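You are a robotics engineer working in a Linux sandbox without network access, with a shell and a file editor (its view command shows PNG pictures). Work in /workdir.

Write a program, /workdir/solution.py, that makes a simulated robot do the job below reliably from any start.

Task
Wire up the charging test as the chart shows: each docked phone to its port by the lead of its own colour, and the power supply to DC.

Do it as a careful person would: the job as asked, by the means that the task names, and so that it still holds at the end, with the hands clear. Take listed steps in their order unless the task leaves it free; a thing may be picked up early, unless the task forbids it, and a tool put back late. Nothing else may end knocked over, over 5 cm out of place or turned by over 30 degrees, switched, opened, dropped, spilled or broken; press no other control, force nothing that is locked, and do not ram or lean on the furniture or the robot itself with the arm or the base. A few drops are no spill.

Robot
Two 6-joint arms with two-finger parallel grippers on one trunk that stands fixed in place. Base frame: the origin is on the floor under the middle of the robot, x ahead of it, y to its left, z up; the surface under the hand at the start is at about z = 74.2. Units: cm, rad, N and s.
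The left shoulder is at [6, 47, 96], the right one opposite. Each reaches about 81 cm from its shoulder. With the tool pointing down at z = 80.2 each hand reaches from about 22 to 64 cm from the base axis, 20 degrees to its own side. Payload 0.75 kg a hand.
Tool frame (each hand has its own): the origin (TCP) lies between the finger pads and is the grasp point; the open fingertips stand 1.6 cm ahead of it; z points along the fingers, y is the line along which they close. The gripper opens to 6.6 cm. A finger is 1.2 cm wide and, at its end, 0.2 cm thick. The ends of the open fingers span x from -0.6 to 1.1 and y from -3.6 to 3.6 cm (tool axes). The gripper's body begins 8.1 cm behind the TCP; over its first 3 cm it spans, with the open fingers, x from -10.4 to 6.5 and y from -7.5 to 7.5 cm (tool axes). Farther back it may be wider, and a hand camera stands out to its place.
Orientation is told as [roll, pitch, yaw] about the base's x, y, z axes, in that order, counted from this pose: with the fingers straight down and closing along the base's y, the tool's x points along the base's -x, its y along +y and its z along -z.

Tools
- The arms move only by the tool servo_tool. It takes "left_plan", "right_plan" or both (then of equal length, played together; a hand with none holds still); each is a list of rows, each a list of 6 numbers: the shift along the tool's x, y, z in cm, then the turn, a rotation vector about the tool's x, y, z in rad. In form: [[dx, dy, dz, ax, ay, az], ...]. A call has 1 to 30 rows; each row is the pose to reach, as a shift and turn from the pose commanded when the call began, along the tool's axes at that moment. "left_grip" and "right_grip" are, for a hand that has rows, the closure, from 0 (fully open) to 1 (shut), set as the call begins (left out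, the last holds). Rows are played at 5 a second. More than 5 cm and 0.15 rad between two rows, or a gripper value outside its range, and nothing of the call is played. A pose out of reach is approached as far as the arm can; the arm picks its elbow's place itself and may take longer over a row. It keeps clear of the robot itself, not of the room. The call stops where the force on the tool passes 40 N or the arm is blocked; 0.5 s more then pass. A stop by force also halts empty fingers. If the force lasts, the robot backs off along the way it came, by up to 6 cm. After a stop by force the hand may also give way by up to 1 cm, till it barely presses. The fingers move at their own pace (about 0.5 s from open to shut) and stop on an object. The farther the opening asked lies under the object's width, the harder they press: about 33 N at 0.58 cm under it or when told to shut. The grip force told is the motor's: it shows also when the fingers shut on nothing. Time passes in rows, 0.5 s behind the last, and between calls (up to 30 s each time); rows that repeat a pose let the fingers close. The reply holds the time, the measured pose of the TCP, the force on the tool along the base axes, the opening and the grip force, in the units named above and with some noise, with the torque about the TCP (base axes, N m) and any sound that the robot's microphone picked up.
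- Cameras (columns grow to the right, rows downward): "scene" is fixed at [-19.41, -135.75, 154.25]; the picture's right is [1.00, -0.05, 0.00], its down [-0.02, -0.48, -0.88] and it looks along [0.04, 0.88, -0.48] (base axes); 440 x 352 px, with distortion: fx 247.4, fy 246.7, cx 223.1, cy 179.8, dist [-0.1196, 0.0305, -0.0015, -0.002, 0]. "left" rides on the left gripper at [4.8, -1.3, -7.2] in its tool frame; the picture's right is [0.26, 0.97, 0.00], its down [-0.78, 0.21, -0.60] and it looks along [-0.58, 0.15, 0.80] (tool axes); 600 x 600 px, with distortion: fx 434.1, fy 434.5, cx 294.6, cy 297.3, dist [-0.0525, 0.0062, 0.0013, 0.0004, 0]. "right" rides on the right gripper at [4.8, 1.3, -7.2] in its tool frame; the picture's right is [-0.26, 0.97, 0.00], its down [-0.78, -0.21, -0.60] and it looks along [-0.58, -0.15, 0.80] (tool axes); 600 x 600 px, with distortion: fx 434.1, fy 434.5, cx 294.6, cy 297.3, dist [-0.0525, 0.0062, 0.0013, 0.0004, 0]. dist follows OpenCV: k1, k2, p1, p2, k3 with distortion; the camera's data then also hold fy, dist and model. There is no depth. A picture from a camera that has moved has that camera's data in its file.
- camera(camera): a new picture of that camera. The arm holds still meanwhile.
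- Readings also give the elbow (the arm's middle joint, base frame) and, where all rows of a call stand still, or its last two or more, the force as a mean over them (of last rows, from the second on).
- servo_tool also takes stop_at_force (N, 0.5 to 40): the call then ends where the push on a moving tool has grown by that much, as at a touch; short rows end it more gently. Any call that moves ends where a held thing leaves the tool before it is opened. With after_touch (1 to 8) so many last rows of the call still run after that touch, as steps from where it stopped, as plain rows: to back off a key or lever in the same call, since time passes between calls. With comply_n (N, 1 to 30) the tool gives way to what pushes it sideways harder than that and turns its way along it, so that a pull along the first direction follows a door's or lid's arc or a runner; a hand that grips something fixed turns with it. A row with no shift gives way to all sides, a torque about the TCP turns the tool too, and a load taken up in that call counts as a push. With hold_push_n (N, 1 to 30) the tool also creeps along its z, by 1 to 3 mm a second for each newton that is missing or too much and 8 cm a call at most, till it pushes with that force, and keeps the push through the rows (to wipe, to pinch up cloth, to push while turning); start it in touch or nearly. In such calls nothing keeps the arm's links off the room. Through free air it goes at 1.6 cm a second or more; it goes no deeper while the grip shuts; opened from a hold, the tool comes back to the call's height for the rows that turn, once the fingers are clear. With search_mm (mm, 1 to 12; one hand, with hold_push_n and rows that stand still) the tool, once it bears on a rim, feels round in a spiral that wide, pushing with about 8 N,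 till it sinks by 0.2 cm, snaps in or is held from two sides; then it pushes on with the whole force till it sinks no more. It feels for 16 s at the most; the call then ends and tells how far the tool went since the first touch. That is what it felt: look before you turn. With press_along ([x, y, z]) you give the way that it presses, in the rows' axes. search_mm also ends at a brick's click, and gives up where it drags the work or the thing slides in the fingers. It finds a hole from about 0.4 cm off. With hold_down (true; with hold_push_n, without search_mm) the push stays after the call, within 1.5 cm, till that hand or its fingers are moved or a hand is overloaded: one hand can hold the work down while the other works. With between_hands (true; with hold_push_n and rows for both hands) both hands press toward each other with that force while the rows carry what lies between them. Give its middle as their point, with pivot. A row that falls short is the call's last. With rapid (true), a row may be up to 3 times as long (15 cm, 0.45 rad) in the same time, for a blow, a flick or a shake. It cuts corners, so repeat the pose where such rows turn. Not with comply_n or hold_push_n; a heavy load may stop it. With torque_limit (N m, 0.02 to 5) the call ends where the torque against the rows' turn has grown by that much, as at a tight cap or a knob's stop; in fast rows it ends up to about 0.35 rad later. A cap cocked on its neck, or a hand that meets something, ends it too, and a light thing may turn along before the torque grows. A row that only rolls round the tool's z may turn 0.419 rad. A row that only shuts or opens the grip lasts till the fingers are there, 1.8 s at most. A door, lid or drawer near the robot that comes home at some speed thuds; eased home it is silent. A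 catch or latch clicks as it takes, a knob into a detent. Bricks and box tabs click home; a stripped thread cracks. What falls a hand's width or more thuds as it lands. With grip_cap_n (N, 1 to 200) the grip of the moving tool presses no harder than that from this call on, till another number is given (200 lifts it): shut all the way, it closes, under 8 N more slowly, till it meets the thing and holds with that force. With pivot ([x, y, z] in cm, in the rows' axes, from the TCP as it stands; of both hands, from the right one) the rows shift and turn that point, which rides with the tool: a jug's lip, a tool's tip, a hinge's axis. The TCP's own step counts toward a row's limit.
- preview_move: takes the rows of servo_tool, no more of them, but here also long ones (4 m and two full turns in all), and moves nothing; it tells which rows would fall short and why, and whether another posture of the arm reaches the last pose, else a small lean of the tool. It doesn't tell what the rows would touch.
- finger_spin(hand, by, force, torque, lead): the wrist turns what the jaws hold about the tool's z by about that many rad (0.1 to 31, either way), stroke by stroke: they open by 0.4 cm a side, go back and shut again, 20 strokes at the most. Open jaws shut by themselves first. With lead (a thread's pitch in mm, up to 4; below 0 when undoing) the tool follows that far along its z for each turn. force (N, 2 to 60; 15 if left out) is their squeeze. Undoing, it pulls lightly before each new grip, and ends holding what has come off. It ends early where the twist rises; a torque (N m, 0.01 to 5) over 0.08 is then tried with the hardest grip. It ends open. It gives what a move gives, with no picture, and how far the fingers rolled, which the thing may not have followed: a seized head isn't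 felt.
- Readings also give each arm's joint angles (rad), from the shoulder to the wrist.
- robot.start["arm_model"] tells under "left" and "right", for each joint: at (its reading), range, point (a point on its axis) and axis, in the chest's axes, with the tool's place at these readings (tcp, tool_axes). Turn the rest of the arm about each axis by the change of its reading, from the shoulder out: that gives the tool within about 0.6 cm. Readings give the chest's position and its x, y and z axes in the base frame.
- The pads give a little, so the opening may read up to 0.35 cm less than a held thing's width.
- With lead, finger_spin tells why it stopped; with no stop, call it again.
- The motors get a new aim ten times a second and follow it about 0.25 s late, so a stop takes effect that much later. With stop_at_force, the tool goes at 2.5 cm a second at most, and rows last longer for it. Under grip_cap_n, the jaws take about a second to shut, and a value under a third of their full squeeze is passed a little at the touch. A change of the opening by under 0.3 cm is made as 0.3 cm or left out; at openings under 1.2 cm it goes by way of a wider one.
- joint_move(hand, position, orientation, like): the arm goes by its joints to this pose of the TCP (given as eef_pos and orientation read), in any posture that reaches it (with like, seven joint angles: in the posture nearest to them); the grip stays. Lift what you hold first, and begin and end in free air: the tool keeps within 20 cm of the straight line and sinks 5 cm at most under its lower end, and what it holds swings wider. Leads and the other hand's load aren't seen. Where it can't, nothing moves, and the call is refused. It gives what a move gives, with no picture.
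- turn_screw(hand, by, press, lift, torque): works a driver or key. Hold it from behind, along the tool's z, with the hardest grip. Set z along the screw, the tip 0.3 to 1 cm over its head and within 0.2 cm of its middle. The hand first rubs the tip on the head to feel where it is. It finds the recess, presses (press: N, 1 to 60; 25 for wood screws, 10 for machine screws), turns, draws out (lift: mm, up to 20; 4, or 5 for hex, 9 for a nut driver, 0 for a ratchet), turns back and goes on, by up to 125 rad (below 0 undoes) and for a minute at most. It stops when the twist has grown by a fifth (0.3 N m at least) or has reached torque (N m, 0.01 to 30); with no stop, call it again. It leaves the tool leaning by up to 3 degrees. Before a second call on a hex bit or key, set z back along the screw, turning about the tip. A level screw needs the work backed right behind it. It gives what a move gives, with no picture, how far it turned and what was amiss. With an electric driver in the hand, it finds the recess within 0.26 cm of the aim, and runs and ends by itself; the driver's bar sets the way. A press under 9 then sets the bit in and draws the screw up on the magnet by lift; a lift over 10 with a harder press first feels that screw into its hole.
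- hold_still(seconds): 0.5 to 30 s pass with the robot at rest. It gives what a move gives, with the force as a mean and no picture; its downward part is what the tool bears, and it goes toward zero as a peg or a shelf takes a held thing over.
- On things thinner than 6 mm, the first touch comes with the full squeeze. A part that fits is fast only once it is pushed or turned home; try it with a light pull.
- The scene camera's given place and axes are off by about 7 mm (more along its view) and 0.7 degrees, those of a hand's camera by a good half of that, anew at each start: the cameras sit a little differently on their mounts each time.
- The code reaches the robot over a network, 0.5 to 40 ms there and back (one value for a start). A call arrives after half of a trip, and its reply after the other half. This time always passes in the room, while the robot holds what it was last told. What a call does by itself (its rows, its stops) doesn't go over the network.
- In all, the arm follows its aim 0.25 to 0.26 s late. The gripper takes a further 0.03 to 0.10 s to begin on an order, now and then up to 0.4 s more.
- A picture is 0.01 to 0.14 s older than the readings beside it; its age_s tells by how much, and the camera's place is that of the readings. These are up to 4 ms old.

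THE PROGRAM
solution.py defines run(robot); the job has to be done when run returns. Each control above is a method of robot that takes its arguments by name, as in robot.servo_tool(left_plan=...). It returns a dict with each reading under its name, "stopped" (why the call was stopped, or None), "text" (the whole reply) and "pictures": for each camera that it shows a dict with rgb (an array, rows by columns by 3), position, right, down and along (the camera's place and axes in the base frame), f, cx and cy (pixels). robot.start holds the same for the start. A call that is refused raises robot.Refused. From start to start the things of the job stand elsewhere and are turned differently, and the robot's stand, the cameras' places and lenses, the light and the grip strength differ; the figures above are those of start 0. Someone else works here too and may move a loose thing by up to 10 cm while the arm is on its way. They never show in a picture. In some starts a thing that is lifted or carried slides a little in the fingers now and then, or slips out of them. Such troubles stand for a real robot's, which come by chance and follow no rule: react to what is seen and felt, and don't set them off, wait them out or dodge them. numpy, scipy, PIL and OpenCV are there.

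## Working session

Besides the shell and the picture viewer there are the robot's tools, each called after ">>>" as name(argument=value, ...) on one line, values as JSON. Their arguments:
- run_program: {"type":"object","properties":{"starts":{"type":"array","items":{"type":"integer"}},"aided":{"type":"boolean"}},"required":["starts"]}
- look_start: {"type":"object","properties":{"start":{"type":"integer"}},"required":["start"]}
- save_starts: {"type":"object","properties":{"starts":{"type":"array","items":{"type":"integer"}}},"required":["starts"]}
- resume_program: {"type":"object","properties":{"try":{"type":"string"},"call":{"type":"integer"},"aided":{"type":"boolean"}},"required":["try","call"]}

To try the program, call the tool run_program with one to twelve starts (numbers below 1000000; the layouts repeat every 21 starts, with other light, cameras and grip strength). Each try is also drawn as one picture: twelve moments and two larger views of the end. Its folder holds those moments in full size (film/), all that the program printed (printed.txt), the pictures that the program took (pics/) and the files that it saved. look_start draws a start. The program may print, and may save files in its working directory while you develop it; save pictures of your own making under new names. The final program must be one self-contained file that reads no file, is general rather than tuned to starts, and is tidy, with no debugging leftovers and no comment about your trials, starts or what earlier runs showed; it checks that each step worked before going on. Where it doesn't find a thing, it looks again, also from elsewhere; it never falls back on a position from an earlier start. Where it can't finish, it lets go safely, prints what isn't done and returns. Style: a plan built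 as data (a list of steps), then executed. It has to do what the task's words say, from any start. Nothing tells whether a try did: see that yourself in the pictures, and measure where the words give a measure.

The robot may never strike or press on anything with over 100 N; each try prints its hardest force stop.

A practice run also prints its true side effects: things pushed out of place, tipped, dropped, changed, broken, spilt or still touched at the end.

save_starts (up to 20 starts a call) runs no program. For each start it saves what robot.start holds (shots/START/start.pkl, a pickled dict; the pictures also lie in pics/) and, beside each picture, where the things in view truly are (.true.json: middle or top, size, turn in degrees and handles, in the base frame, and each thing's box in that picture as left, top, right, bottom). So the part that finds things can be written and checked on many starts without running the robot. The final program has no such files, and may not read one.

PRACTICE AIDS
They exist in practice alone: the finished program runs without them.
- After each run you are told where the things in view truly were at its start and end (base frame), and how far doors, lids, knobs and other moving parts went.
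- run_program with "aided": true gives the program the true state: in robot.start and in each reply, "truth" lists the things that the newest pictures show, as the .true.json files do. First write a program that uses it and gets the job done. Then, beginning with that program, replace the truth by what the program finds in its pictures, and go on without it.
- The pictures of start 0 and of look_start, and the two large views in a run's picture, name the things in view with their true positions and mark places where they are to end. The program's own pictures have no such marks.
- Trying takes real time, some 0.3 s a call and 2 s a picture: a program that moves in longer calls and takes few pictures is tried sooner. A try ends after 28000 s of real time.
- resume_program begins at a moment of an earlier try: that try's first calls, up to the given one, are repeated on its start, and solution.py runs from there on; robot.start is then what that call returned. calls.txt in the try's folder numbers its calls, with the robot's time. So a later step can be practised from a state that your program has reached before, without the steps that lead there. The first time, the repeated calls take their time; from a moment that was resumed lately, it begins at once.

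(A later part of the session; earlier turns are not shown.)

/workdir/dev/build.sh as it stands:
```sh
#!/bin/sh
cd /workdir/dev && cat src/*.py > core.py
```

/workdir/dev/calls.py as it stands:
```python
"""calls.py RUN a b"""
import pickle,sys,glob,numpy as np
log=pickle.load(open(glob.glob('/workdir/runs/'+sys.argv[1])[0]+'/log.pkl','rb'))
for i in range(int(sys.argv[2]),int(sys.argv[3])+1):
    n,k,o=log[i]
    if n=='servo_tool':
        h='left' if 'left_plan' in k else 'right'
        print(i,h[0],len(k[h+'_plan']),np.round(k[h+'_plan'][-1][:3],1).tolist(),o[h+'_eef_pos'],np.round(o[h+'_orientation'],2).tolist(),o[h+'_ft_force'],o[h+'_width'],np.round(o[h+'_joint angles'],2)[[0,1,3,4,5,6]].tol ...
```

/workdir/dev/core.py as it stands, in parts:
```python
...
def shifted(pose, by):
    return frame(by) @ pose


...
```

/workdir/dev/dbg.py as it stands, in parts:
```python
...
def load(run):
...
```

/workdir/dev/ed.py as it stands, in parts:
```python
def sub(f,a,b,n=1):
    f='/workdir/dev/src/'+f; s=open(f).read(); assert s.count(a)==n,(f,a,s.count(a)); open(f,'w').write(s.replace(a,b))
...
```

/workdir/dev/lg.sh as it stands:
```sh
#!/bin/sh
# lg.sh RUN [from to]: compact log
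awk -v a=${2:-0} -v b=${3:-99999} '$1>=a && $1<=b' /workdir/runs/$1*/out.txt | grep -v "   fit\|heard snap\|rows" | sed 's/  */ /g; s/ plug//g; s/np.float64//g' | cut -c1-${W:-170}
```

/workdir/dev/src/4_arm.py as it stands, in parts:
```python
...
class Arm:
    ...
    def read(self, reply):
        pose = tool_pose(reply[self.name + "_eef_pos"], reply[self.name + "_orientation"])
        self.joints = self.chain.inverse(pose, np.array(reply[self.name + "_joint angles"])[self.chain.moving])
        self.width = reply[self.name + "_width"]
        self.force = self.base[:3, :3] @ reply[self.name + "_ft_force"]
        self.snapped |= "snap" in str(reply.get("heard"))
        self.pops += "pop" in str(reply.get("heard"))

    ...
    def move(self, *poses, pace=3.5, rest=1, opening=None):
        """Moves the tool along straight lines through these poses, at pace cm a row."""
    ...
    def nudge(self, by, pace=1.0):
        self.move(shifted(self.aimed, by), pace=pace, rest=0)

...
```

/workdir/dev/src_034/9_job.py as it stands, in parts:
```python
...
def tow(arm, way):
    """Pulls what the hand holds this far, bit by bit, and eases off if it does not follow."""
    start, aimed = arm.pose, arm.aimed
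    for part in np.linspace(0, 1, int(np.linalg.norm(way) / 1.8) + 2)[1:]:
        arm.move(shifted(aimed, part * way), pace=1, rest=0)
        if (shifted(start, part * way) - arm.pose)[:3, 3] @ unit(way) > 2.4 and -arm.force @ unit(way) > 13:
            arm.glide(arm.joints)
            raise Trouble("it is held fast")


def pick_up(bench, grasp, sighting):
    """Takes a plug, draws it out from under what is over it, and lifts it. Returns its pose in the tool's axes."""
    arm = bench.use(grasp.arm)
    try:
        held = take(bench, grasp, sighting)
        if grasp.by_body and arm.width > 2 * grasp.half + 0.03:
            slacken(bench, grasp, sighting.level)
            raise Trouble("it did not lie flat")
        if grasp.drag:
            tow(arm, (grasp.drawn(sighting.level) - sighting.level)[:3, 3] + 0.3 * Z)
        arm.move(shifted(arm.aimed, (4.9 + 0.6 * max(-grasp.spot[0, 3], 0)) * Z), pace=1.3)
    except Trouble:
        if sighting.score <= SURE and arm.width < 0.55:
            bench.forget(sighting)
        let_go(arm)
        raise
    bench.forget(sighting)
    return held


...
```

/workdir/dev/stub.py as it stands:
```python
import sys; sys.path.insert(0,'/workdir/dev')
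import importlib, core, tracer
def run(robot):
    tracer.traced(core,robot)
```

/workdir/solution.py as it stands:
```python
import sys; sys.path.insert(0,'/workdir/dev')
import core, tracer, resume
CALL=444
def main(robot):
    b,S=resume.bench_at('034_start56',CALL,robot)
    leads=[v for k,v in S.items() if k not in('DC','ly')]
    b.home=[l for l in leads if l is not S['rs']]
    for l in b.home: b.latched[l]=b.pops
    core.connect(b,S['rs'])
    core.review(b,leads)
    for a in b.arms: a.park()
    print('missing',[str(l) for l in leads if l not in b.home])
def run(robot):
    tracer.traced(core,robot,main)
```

```bash
cd /workdir/dev && W=200 sh lg.sh 036_start56
```

```text
 7 seen red slim -11.1 10.8 139 (0.74)
 14 seen black round -12.9 -24.7 23 (0.89) black round -9.4 -33.0 23 (0.84)
 16 seen black round -13.0 -24.7 25 (0.64)
 20 == STEP red slim into the red phone
 23 seen red slim -11.4 10.7 132 (0.81)
 23 seen black round -0.1 22.7 -96 (0.34)
 25 pick left tilt 10 spot [-2.27 -0.2 ] gap 0.45 drag 0.0 [-11.39 10.65 0.95 1.21 18.17 131.54]
 32 gripped 0.14 [-0.01 0.15 0.48 1.32 18.06 -0.16]
 32 lower [-12.41 16.03 1.79] [ 0. -10. -90.68] 0.14
 38 seen red slim -11.9 17.2 98 (0.78)
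 38 seen black round -0.2 24.4 90 (0.33)
 40 pick left tilt 0 spot [-2.79 -0.15] gap 0.45 drag 4.4 [-11.92 17.22 0.48 0.56 1.32 98.11]
 47 STOP stopped in row 2 (left hand): the force on the tool passed its limit at 41 N (the readings are from 
 49 !! red slim into the red phone: the left arm was stopped on its way
 51 seen red slim -11.8 16.6 102 (0.82)
 51 seen black round -0.1 24.3 91 (0.35)
 53 pick left tilt 0 spot [-3.29 -0.17] gap 0.45 drag 4.0 [-11.84 16.55 0.42 -0.08 0.62 101.53]
 62 gripped 0.13 [-0.1 -0.19 0.03 -0.36 0.8 0.21]
 62 lower [-15.68 14.78 1.65] [ 0. 0. 83.6] 0.13
 68 seen red slim -15.0 15.7 97 (0.96)
 68 pick left tilt 30 spot [0.6 0. ] gap 0.7 drag 0.0 [-15.02 15.65 0.45 0.36 1.08 97.26]
 76 gripped 1.18 [-0.13 -0.12 0.05 -6.46 5.81 0.1 ]
 93 approach True [0.11 0.01 0.02] slack 24.5
 98 push True 4:0.19,0.03,0.02 8:0.25,0.05,0.02 12:0.37,0.04,-0.02 15:0.68,0.07,0.10 15:0.66,0.05,0.05
 102 seat red slim [0.08 0.03 0. ] 0.76
 104 seat red slim [0.08 0.03 0. ] 0.76
 104 seat green slim [-0.04 -0.09 0.01] 0.75
 104 SEAT? yellow wide [-0.5 0. 0. ] 0.0
 106 seat yellow wide [-0.11 -0.01 0.03] 0.75
 106 seat red wide [-0.1 -0.14 0. ] 0.75
 106 seat blue wide [-0.03 -0.04 0.01] 0.75
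 106 SEAT? green wide [-0.5 0. 0. ] 0.0
 108 seat green wide [-0.05 0.04 0.02] 0.74
 108 SEAT? yellow slim [-0.5 0. 0. ] 0.0
 111 seat yellow slim [0. 0.06 0.01] 0.75
 111 SEAT? blue slim [-0.02 0.18 -0.03] 0.75
```

```bash
cd /workdir/dev && python3 calls.py 036_start56 40 62; python3 show.py 036_start56 3 500 38 40 51
```

```text
41 l 20 [-2.2, 0.4, 13.8] [40.14, 27.24, 80.51] [-0.01, 0.03, 1.91] [0.0, 0.0, 1.7] 1.41   
42 l 3 [-0.0, 0.0, 2.8] [40.17, 27.24, 77.71] [-0.01, 0.03, 1.91] [0.7, -1.4, 2.6] 1.41   
43 l 2 [-0.6, 0.2, 0.7] [39.88, 27.69, 76.95] [-0.02, 0.01, 1.92] [0.2, 0.3, 1.0] 1.41   
44 l 3 [-0.0, 0.1, 1.1] [39.78, 27.75, 75.85] [-0.01, 0.01, 1.92] [-1.7, 1.1, 5.0] 1.41   
45 l 4 [0.0, 0.0, 0.0] [39.22, 27.51, 75.83] [-0.0, 0.0, 1.91] [-7.4, 2.0, 16.6] 0.14   
46 l 2 [1.5, -0.0, -0.1] [39.27, 27.47, 75.84] [0.01, -0.02, 1.92] [-17.3, 12.4, 21.8] 0.08   
47 l 2 [1.5, -0.0, -0.1] [39.92, 27.15, 75.89] [0.01, -0.03, 1.94] [2.4, -1.9, 4.4] 0.13   stopped in row 2 (le
48 l 4 [0.0, 0.0, 0.0] [39.88, 27.12, 75.9] [0.01, -0.03, 1.94] [1.3, -0.4, 1.4] 1.04   
49 l 7 [-0.1, 0.1, -8.0] [39.4, 27.49, 83.0] [0.02, -0.05, 1.94] [-0.2, -0.8, -2.3] 1.01   
50 l 20 [-5.4, 1.3, -4.9] [36.84, 31.42, 88.7] [-0.0, -0.01, 0.05] [3.4, -2.3, -1.2] 6.57   
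52 l 3 [-0.5, -4.2, -4.6] [37.3, 27.39, 93.35] [0.0, -0.0, 0.05] [-1.3, 1.4, -2.0] 6.57   
54 l 21 [-2.5, -0.7, 13.8] [40.16, 26.49, 80.22] [-0.01, 0.02, 1.97] [0.6, -0.4, 1.1] 1.39   
55 l 4 [-0.0, 0.0, 2.8] [40.26, 26.43, 77.48] [-0.02, 0.02, 1.97] [0.9, -1.1, 1.7] 1.39   
56 l 2 [-0.2, -0.1, 0.5] [40.15, 26.61, 76.84] [-0.01, 0.01, 1.97] [1.1, -1.7, 2.0] 1.39   
57 l 2 [0.0, -0.1, 1.0] [40.17, 26.74, 75.85] [-0.01, 0.01, 1.97] [-0.6, 0.0, 2.2] 1.39   
58 l 4 [0.0, 0.0, 0.0] [40.04, 26.66, 75.85] [-0.0, 0.01, 1.97] [-6.5, 1.5, 11.8] 0.14   
59 l 2 [1.3, -0.0, -0.1] [40.11, 26.62, 75.84] [0.01, -0.02, 1.98] [-14.9, 12.8, 17.8] 0.11   
60 l 2 [1.3, -0.0, -0.1] [41.12, 24.77, 75.89] [-0.0, -0.0, 1.97] [-3.1, 1.4, 1.5] 0.13   
61 l 2 [1.3, -0.0, -0.1] [41.78, 23.51, 76.01] [-0.0, 0.0, 1.97] [-3.4, 1.7, 1.5] 0.13   
62 l 7 [-0.0, 0.0, -6.9] [41.43, 23.69, 81.63] [0.01, -0.02, 1.97] [0.8, 0.8, -2.8] 0.13   
[38, 40, 51]
```

View /workdir/dev/z.png

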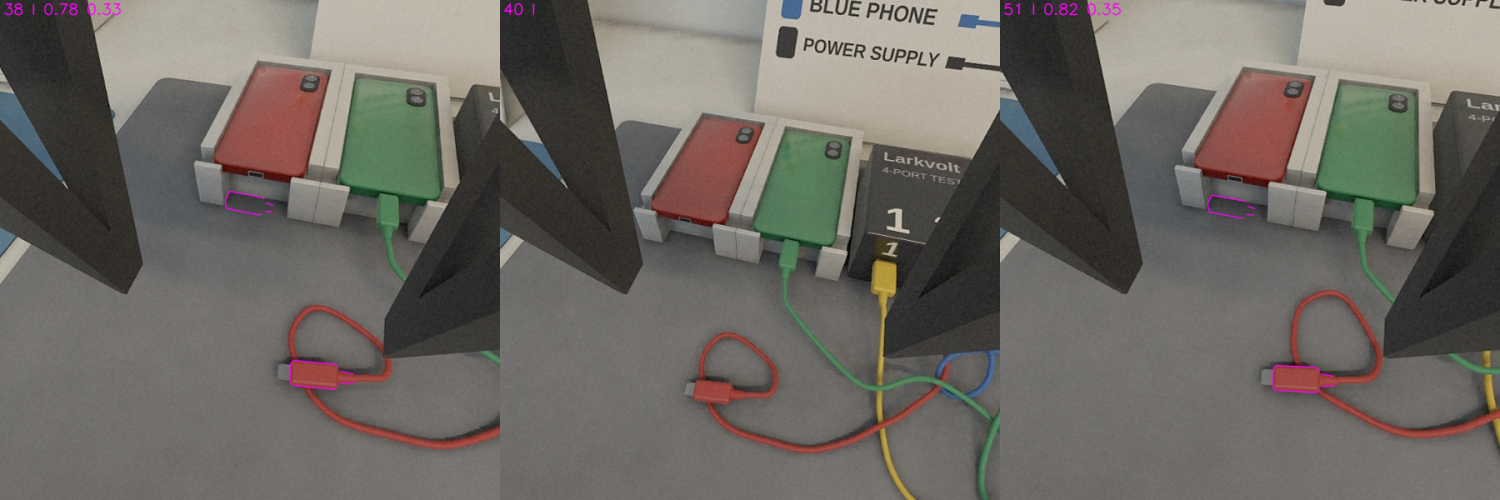

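```bash
cd /workdir/dev && cat > t33.py <<'EOF'
import pickle,glob,re,numpy as np
np.set_printoptions(precision=1,suppress=True,linewidth=200)
import sys
for d in sorted(glob.glob('/workdir/runs/'+sys.argv[1])):
    try: L=open(d+'/out.txt').read().split('\n'); log=pickle.load(open(d+'/log.pkl','rb'))
    except Exception: continue
    for l in L:
        m=re.match(r'\s*(\d+)\s+pick (\w+) tilt (\d+).*drag ([\d.]+)',l)
        if m and float(m[4])>0:
            i,h=int(m[1]),m[2]
            j=next((j for j in range(i,min(i+20,len(log))) if log[j][1].get(h+'_grip')==1),None)
            if j is None: continue
            z0=log[j][2][h+'_eef_pos'][2]
            print(d[-11:],j,h[0],'t'+m[3],m[4],' | '.join('%.0f/%.0f %+.1f%s'%(np.hypot(*log[k][2][h+'_ft_force'][:2]),log[k][2][h+'_ft_force'][2],log[k][2][h+'_eef_pos'][2]-z0,'P' if 'pop' in str(log[k][2].get('heard')) else '') for k in range(j,j+int(float(m[4])/1.8)+3)))
EOF
python3 t33.py '03[1-4]*'
```

```text
/031_start0 166 r t10 7.6 0/1 +0.0 | 8/3 -0.0 | 14/2 +0.2 | 19/2 +0.5 | 1/0 +0.6 | 1/1 +0.6 | 1/-3 +7.8
/031_start0 214 r t10 9.1 6/11 +0.0 | 7/3 +0.0 | 8/3 +0.0 | 7/3 +0.0 | 7/4 +0.0 | 7/3 +0.0 | 7/2 +0.0 | 1/-3 +6.8
/031_start0 489 r t30 3.0 6/8 +0.0 | 15/-0 -0.0 | 5/-2 -0.8P | 0/-3 +3.6
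031_start16 166 l t0 6.4 4/15 +0.0 | 8/6 +0.0 | 8/5 +0.0 | 6/3 +0.0 | 6/1 +0.0 | 1/-3 +9.1
031_start16 184 l t30 4.6 1/3 +0.0 | 5/-0 -0.3 | 3/-2 -0.3 | 3/-2 -0.2 | 1/-3 +4.6
031_start16 222 l t0 6.5 2/6 +0.0 | 8/5 +0.0 | 6/4 +0.0 | 8/3 +0.0 | 6/3 +0.0 | 1/-3 +5.7
/031_start2 190 l t10 8.4 1/9 +0.0 | 9/4 +0.0 | 7/4 +0.0 | 7/1 +0.0 | 8/5 +0.0 | 6/3 +0.0 | 1/-4 +7.1
032_start25 177 l t10 6.7 1/7 +0.0 | 8/4 +0.0 | 8/4 +0.0 | 8/4 +0.0 | 7/3 +0.0 | 0/-2 +5.4
032_start25 251 l t30 4.1 1/7 +0.0 | 4/4 +0.0 | 4/2 -0.0 | 5/1 +0.1 | 1/-3 +3.8
032_start25 374 l t22 3.0 7/2 +0.0 | 4/-2 -0.3P | 5/-2 -0.5 | 0/-3 +3.9
032_start25 420 r t30 4.3 1/2 +0.0 | 6/2 -0.0 | 5/1 -0.0 | 3/1 +0.0 | 3/-2 +4.5
032_start26 302 l t22 4.1 6/4 +0.0 | 8/4 +0.0 | 6/3 +0.0 | 7/3 +0.0 | 3/-2 +3.7
032_start27 169 r t0 11.5 3/10 +0.0 | 12/9 -0.0 | 9/5 +0.0 | 10/9 +0.0 | 7/4 +0.0 | 9/6 +0.0 | 8/4 +0.0 | 9/4 +0.0 | 1/-2 +6.8
032_start28 294 l t30 4.1 3/7 +0.0 | 7/4 +0.0 | 10/5 +0.0 | 11/4 +0.0 | 6/-4 +3.5
032_start29 237 r t0 8.2 6/2 +0.0 | 5/4 -0.0 | 6/5 -0.0 | 9/2 +0.1 | 4/1 +0.1 | 9/0 +0.1 | 1/-2 +5.3
032_start30 296 l t30 4.1 2/2 +0.0 | 6/3 -0.0 | 6/4 +0.0 | 4/0 -0.0 | 2/-2 +4.4
032_start31 101 l t30 3.8 3/5 +0.0 | 5/3 +0.0 | 6/4 +0.0 | 6/4 -0.0 | 5/-2 +4.1
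032_start32 168 l t30 4.1 3/7 +0.0 | 5/4 +0.0 | 5/2 +0.0 | 3/2 -0.0 | 3/-2 +4.6
032_start32 296 l t10 9.4 3/11 +0.0 | 11/10 +0.0 | 14/11 +0.0 | 9/8 +0.0 | 8/7 +0.0 | 8/4 +0.0 | 9/4 +0.1 | 2/-3 +7.4
032_start33 241 r t10 2.4 0/2 +0.0 | 1/2 +0.0 | 1/-3 +6.3 | 6/-0 +11.4
032_start33 253 r t10 2.1 2/1 +0.0 | 10/3 -0.1 | 10/3 -0.1 | 1/-3 +7.1
032_start33 272 l t22 4.1 3/2 +0.0 | 8/3 +0.0 | 8/3 +0.0 | 7/3 +0.0 | 4/-2 +3.8
032_start33 484 r t30 4.3 1/2 +0.0 | 5/2 -0.0 | 6/1 -0.0 | 4/-2 -0.0 | 2/-4 +4.6
033_start35 205 l t0 9.2 2/11 +0.0 | 10/6 +0.0 | 9/7 -0.0 | 9/6 +0.0 | 7/5 -0.0 | 8/4 -0.0 | 9/6 +0.0 | 1/-3 +7.0
033_start35 346 l t0 7.1 1/2 +0.0 | 8/3 -0.1 | 7/3 -0.0 | 6/3 -0.1 | 5/1 -0.1 | 1/-3 +5.6
033_start36 153 r t10 7.7 1/5 +0.0 | 10/6 -0.0 | 9/6 -0.0 | 9/5 -0.0 | 9/6 -0.0 | 10/6 +0.0 | 0/-2 +5.2
033_start36 350 l t30 4.1 7/14 +0.0 | 12/6 +0.0 | 15/5 -0.0 | 21/3 +0.3 | 5/-4 +2.3PTraceback (most recent call last):
  File "/workdir/dev/t33.py", line 14, in <module>
    print(d[-11:],j,h[0],'t'+m[3],m[4],' | '.join('%.0f/%.0f %+.1f%s'%(np.hypot(*log[k][2][h+'_ft_force'][:2]),log[k][2][h+'_ft_force'][2],log[k][2][h+'_eef_pos'][2]-z0,'P' if 'pop' in str(log[k][2].get('heard')) else '') for k in range(j,j+int(float(m[4])/1.8)+3)))
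                                       ~~~~~~~~~~^^^^^^^^^^^^^^^^^^^^^^^^^^^^^^^^^^^^^^^^^^^^^^^^^^^^^^^^^^^^^^^^^^^^^^^^^^^^^^^^^^^^^^^^^^^^^^^^^^^^^^^^^^^^^^^^^^^^^^^^^^^^^^^^^^^^^^^^^^^^^^^^^^^^^^^^^^^^^^^^^^^^^^^^^^^^^^^^^^^^^^^^^^^^^^^^^^^^^^^^^^^^^^^^^^^^^^^^
  File "/workdir/dev/t33.py", line 14, in <genexpr>
    print(d[-11:],j,h[0],'t'+m[3],m[4],' | '.join('%.0f/%.0f %+.1f%s'%(np.hypot(*log[k][2][h+'_ft_force'][:2]),log[k][2][h+'_ft_force'][2],log[k][2][h+'_eef_pos'][2]-z0,'P' if 'pop' in str(log[k][2].get('heard')) else '') for k in range(j,j+int(float(m[4])/1.8)+3)))
                                                                                 ~~~~~~~~~^^^^^^^^^^^^^^^
KeyError: 'left_ft_force'
```

```bash
cd /workdir/dev && cat > e_tmp.py <<'EOF'
from ed import *
sub('9_job.py','''    """Pulls what the hand holds this far, bit by bit, and eases off if it does not follow."""
    start, aimed''','''    """Pulls what the hand holds this far, bit by bit and without bearing down; eases off if it does not follow."""
    for _ in range(4):
        if arm.force[2] > 0:
            arm.nudge(min(0.2 + 0.05 * arm.force[2], 0.8) * Z)
    start, aimed''')
sub('9_job.py','[:3, 3] + 0.3 * Z)\n        arm.move(shifted(arm.aimed, (4.9','[:3, 3] + 0.2 * Z)\n        arm.move(shifted(arm.aimed, (4.9')
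EOF
python3 e_tmp.py && sh build.sh && sed -i "s/for k in range(j,j+int(float(m\[4\])\/1.8)+3))/for k in range(j,j+int(float(m[4])\/1.8)+6) if h+'_ft_force' in log[k][2])/" t33.py && python3 t33.py '034*'; W=200 sh lg.sh 034_start54 405 430; python3 show.py 034_start54 3 500 417 419 421
```

```text
034_start41 360 l t30 3.0 1/1 +0.0 | 4/-1 -0.7P | 5/-2 -0.9 | 2/-2 +3.8 | 4/-1 +2.5
034_start43 174 l t30 4.9 2/10 +0.0 | 6/4 +0.0 | 6/3 -0.0 | 5/2 -0.0 | 2/-3 +4.4 | 4/0 +6.0
034_start44 187 l t10 8.7 1/2 +0.0 | 8/5 -0.1 | 7/4 -0.1 | 7/4 -0.0 | 6/1 -0.1 | 6/2 -0.1 | 1/-3 +6.7 | 3/2 +2.1 | 3/2 -0.0 | 3/3 -0.1
034_start49 290 l t30 4.9 2/5 +0.0 | 7/5 +0.0 | 4/4 -0.0 | 6/2 -0.0 | 1/-4 +3.7 | 4/-2 +5.3
034_start49 378 l t30 3.0 4/2 +0.0 | 4/0 -0.3P | 3/-1 -0.4 | 1/-4 +4.2 | 3/-2 +2.8
034_start54 236 r t10 2.8 4/4 +0.0 | 10/4 -0.0 | 10/3 -0.0 | 1/-2 +6.3 | 5/1 +2.2 | 5/3 +0.1 | 3/2 +0.1
034_start54 260 r t30 4.9 2/2 +0.0 | 10/2 -0.4 | 9/1 -0.6 | 8/0 -0.7 | 0/-3 +3.5 | 5/-1 +4.6
034_start54 434 l t36 3.0 12/2 +0.0 | 5/-2 -0.4P | 9/-4 -1.2 | 1/-3 +3.3 | 7/-2 +1.9
034_start54 479 r t30 4.3 1/7 +0.0 | 5/2 -0.0 | 5/1 -0.0 | 5/0 -0.1 | 2/-3 +4.5 | 3/1 +6.0
034_start56 202 l t0 9.7 1/5 +0.0 | 9/2 +0.0 | 8/3 +0.0 | 8/4 +0.0 | 7/4 +0.0 | 7/3 +0.0 | 6/1 +0.0 | 1/-4 +7.6 | 1/1 +2.3 | 2/4 +0.0 | 0/7 +0.0
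034_start56 343 l t0 7.1 3/7 +0.0 | 12/4 +0.1 | 19/4 +0.8 | 7/3 +0.0P | 7/2 +0.0 | 1/-4 +5.5 | 3/2 +1.8 | 4/7 -0.0 | 2/4 -0.0
034_start57 272 l t10 9.2 8/7 +0.0 | 9/3 +0.0 | 9/5 +0.0 | 9/5 +0.0 | 9/5 +0.0 | 7/4 +0.0 | 7/4 +0.0 | 0/-3 +9.4 | 0/2 +2.6 | 0/4 +0.0 | 4/11 +0.0
034_start58 151 l t0 6.4 1/2 +0.0 | 7/3 +0.0 | 7/3 +0.0 | 7/2 +0.0 | 6/3 +0.0 | 2/-2 +9.1 | 1/2 +2.4 | 2/14 -0.0 | 1/12 -0.1
034_start58 170 l t30 4.6 3/2 +0.0 | 5/1 -0.1 | 3/-2 -0.1 | 3/-2 +0.0 | 0/-2 +4.8 | 4/1 +5.4
034_start58 211 l t0 6.5 4/3 +0.0 | 7/1 -0.0 | 6/1 +0.0 | 6/2 +0.0 | 5/1 +0.0 | 1/-3 +5.9 | 2/1 +2.5 | 2/1 +0.2 | 2/1 +0.2
 411 push True 4:0.23,0.04,-0.06 8:0.32,0.04,-0.03 12:0.35,0.02,-0.02 15:0.44,0.01,-0.11 15:0.45,0.02,-0.11 17:0.58,-0.02,-0.08 17:0.62,-0.02,-0.13 19-1:0.62,-0.02,-0.14 21-2:0.90,-0.06,0.02 21-2:0.86
 415 seat green slim [ 0.02 -0.02 0. ] 0.75
 417 SEAT? red slim [-0.44 -0.57 0.36] 0.73
 419 SEAT? red slim [-0.31 -0.46 0.29] 0.74
 421 SEAT? red slim [-1.05 -0.96 1.2 ] 0.58
 421 seat green slim [ 0.03 -0.04 0. ] 0.74
 421 SEAT? yellow wide [-0.5 -0. -0. ] 0.0
 424 seat yellow wide [-0.07 -0.03 0.04] 0.74
 424 seat red wide [-0.06 -0.13 0.02] 0.75
 424 seat blue wide [-0.07 -0.05 0.04] 0.75
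 424 seat green wide [-0.03 0.04 -0.01] 0.75
 424 SEAT? yellow slim [-0.5 -0. -0. ] 0.0
 426 seat yellow slim [-0.01 0.13 0.02] 0.75
 426 seat blue slim [-0.02 0.02 -0. ] 0.76
 426 == STEP red slim into the red phone
 426 pick left tilt 36 spot [0.6 0. ] gap 0.7 drag 3.0 [-1.6 23.04 3.69 -1.99 7.29 12.04]
[417, 419, 421]
```

View /workdir/dev/z.png

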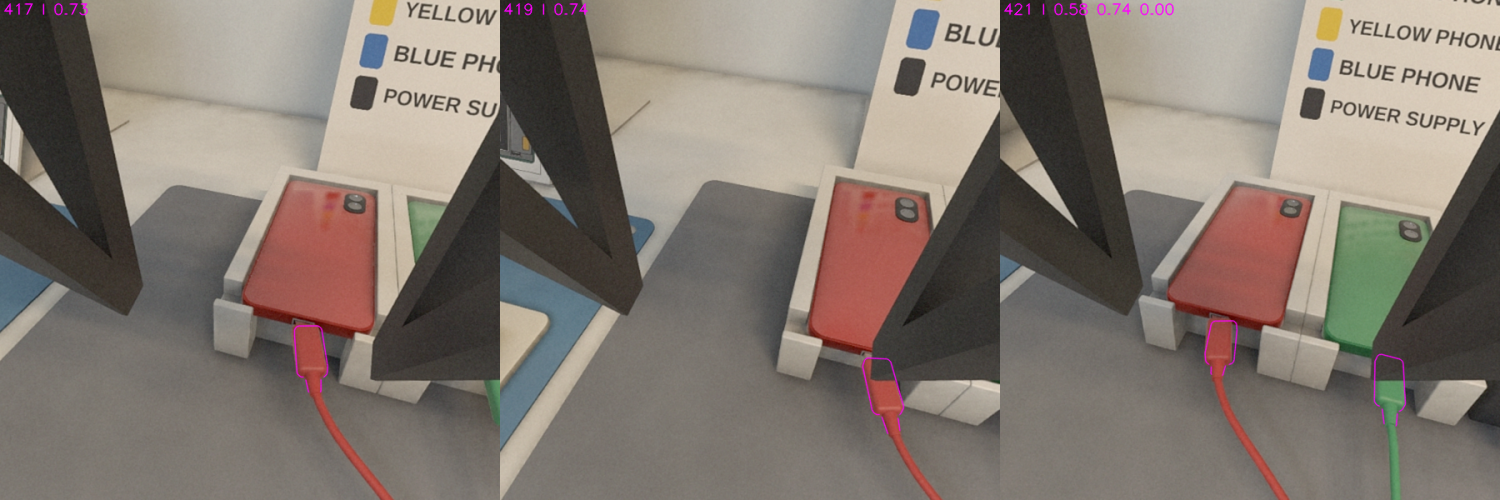

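```bash
cd /workdir/dev && cp stub.py ../solution.py
```

```text
(no output)
```

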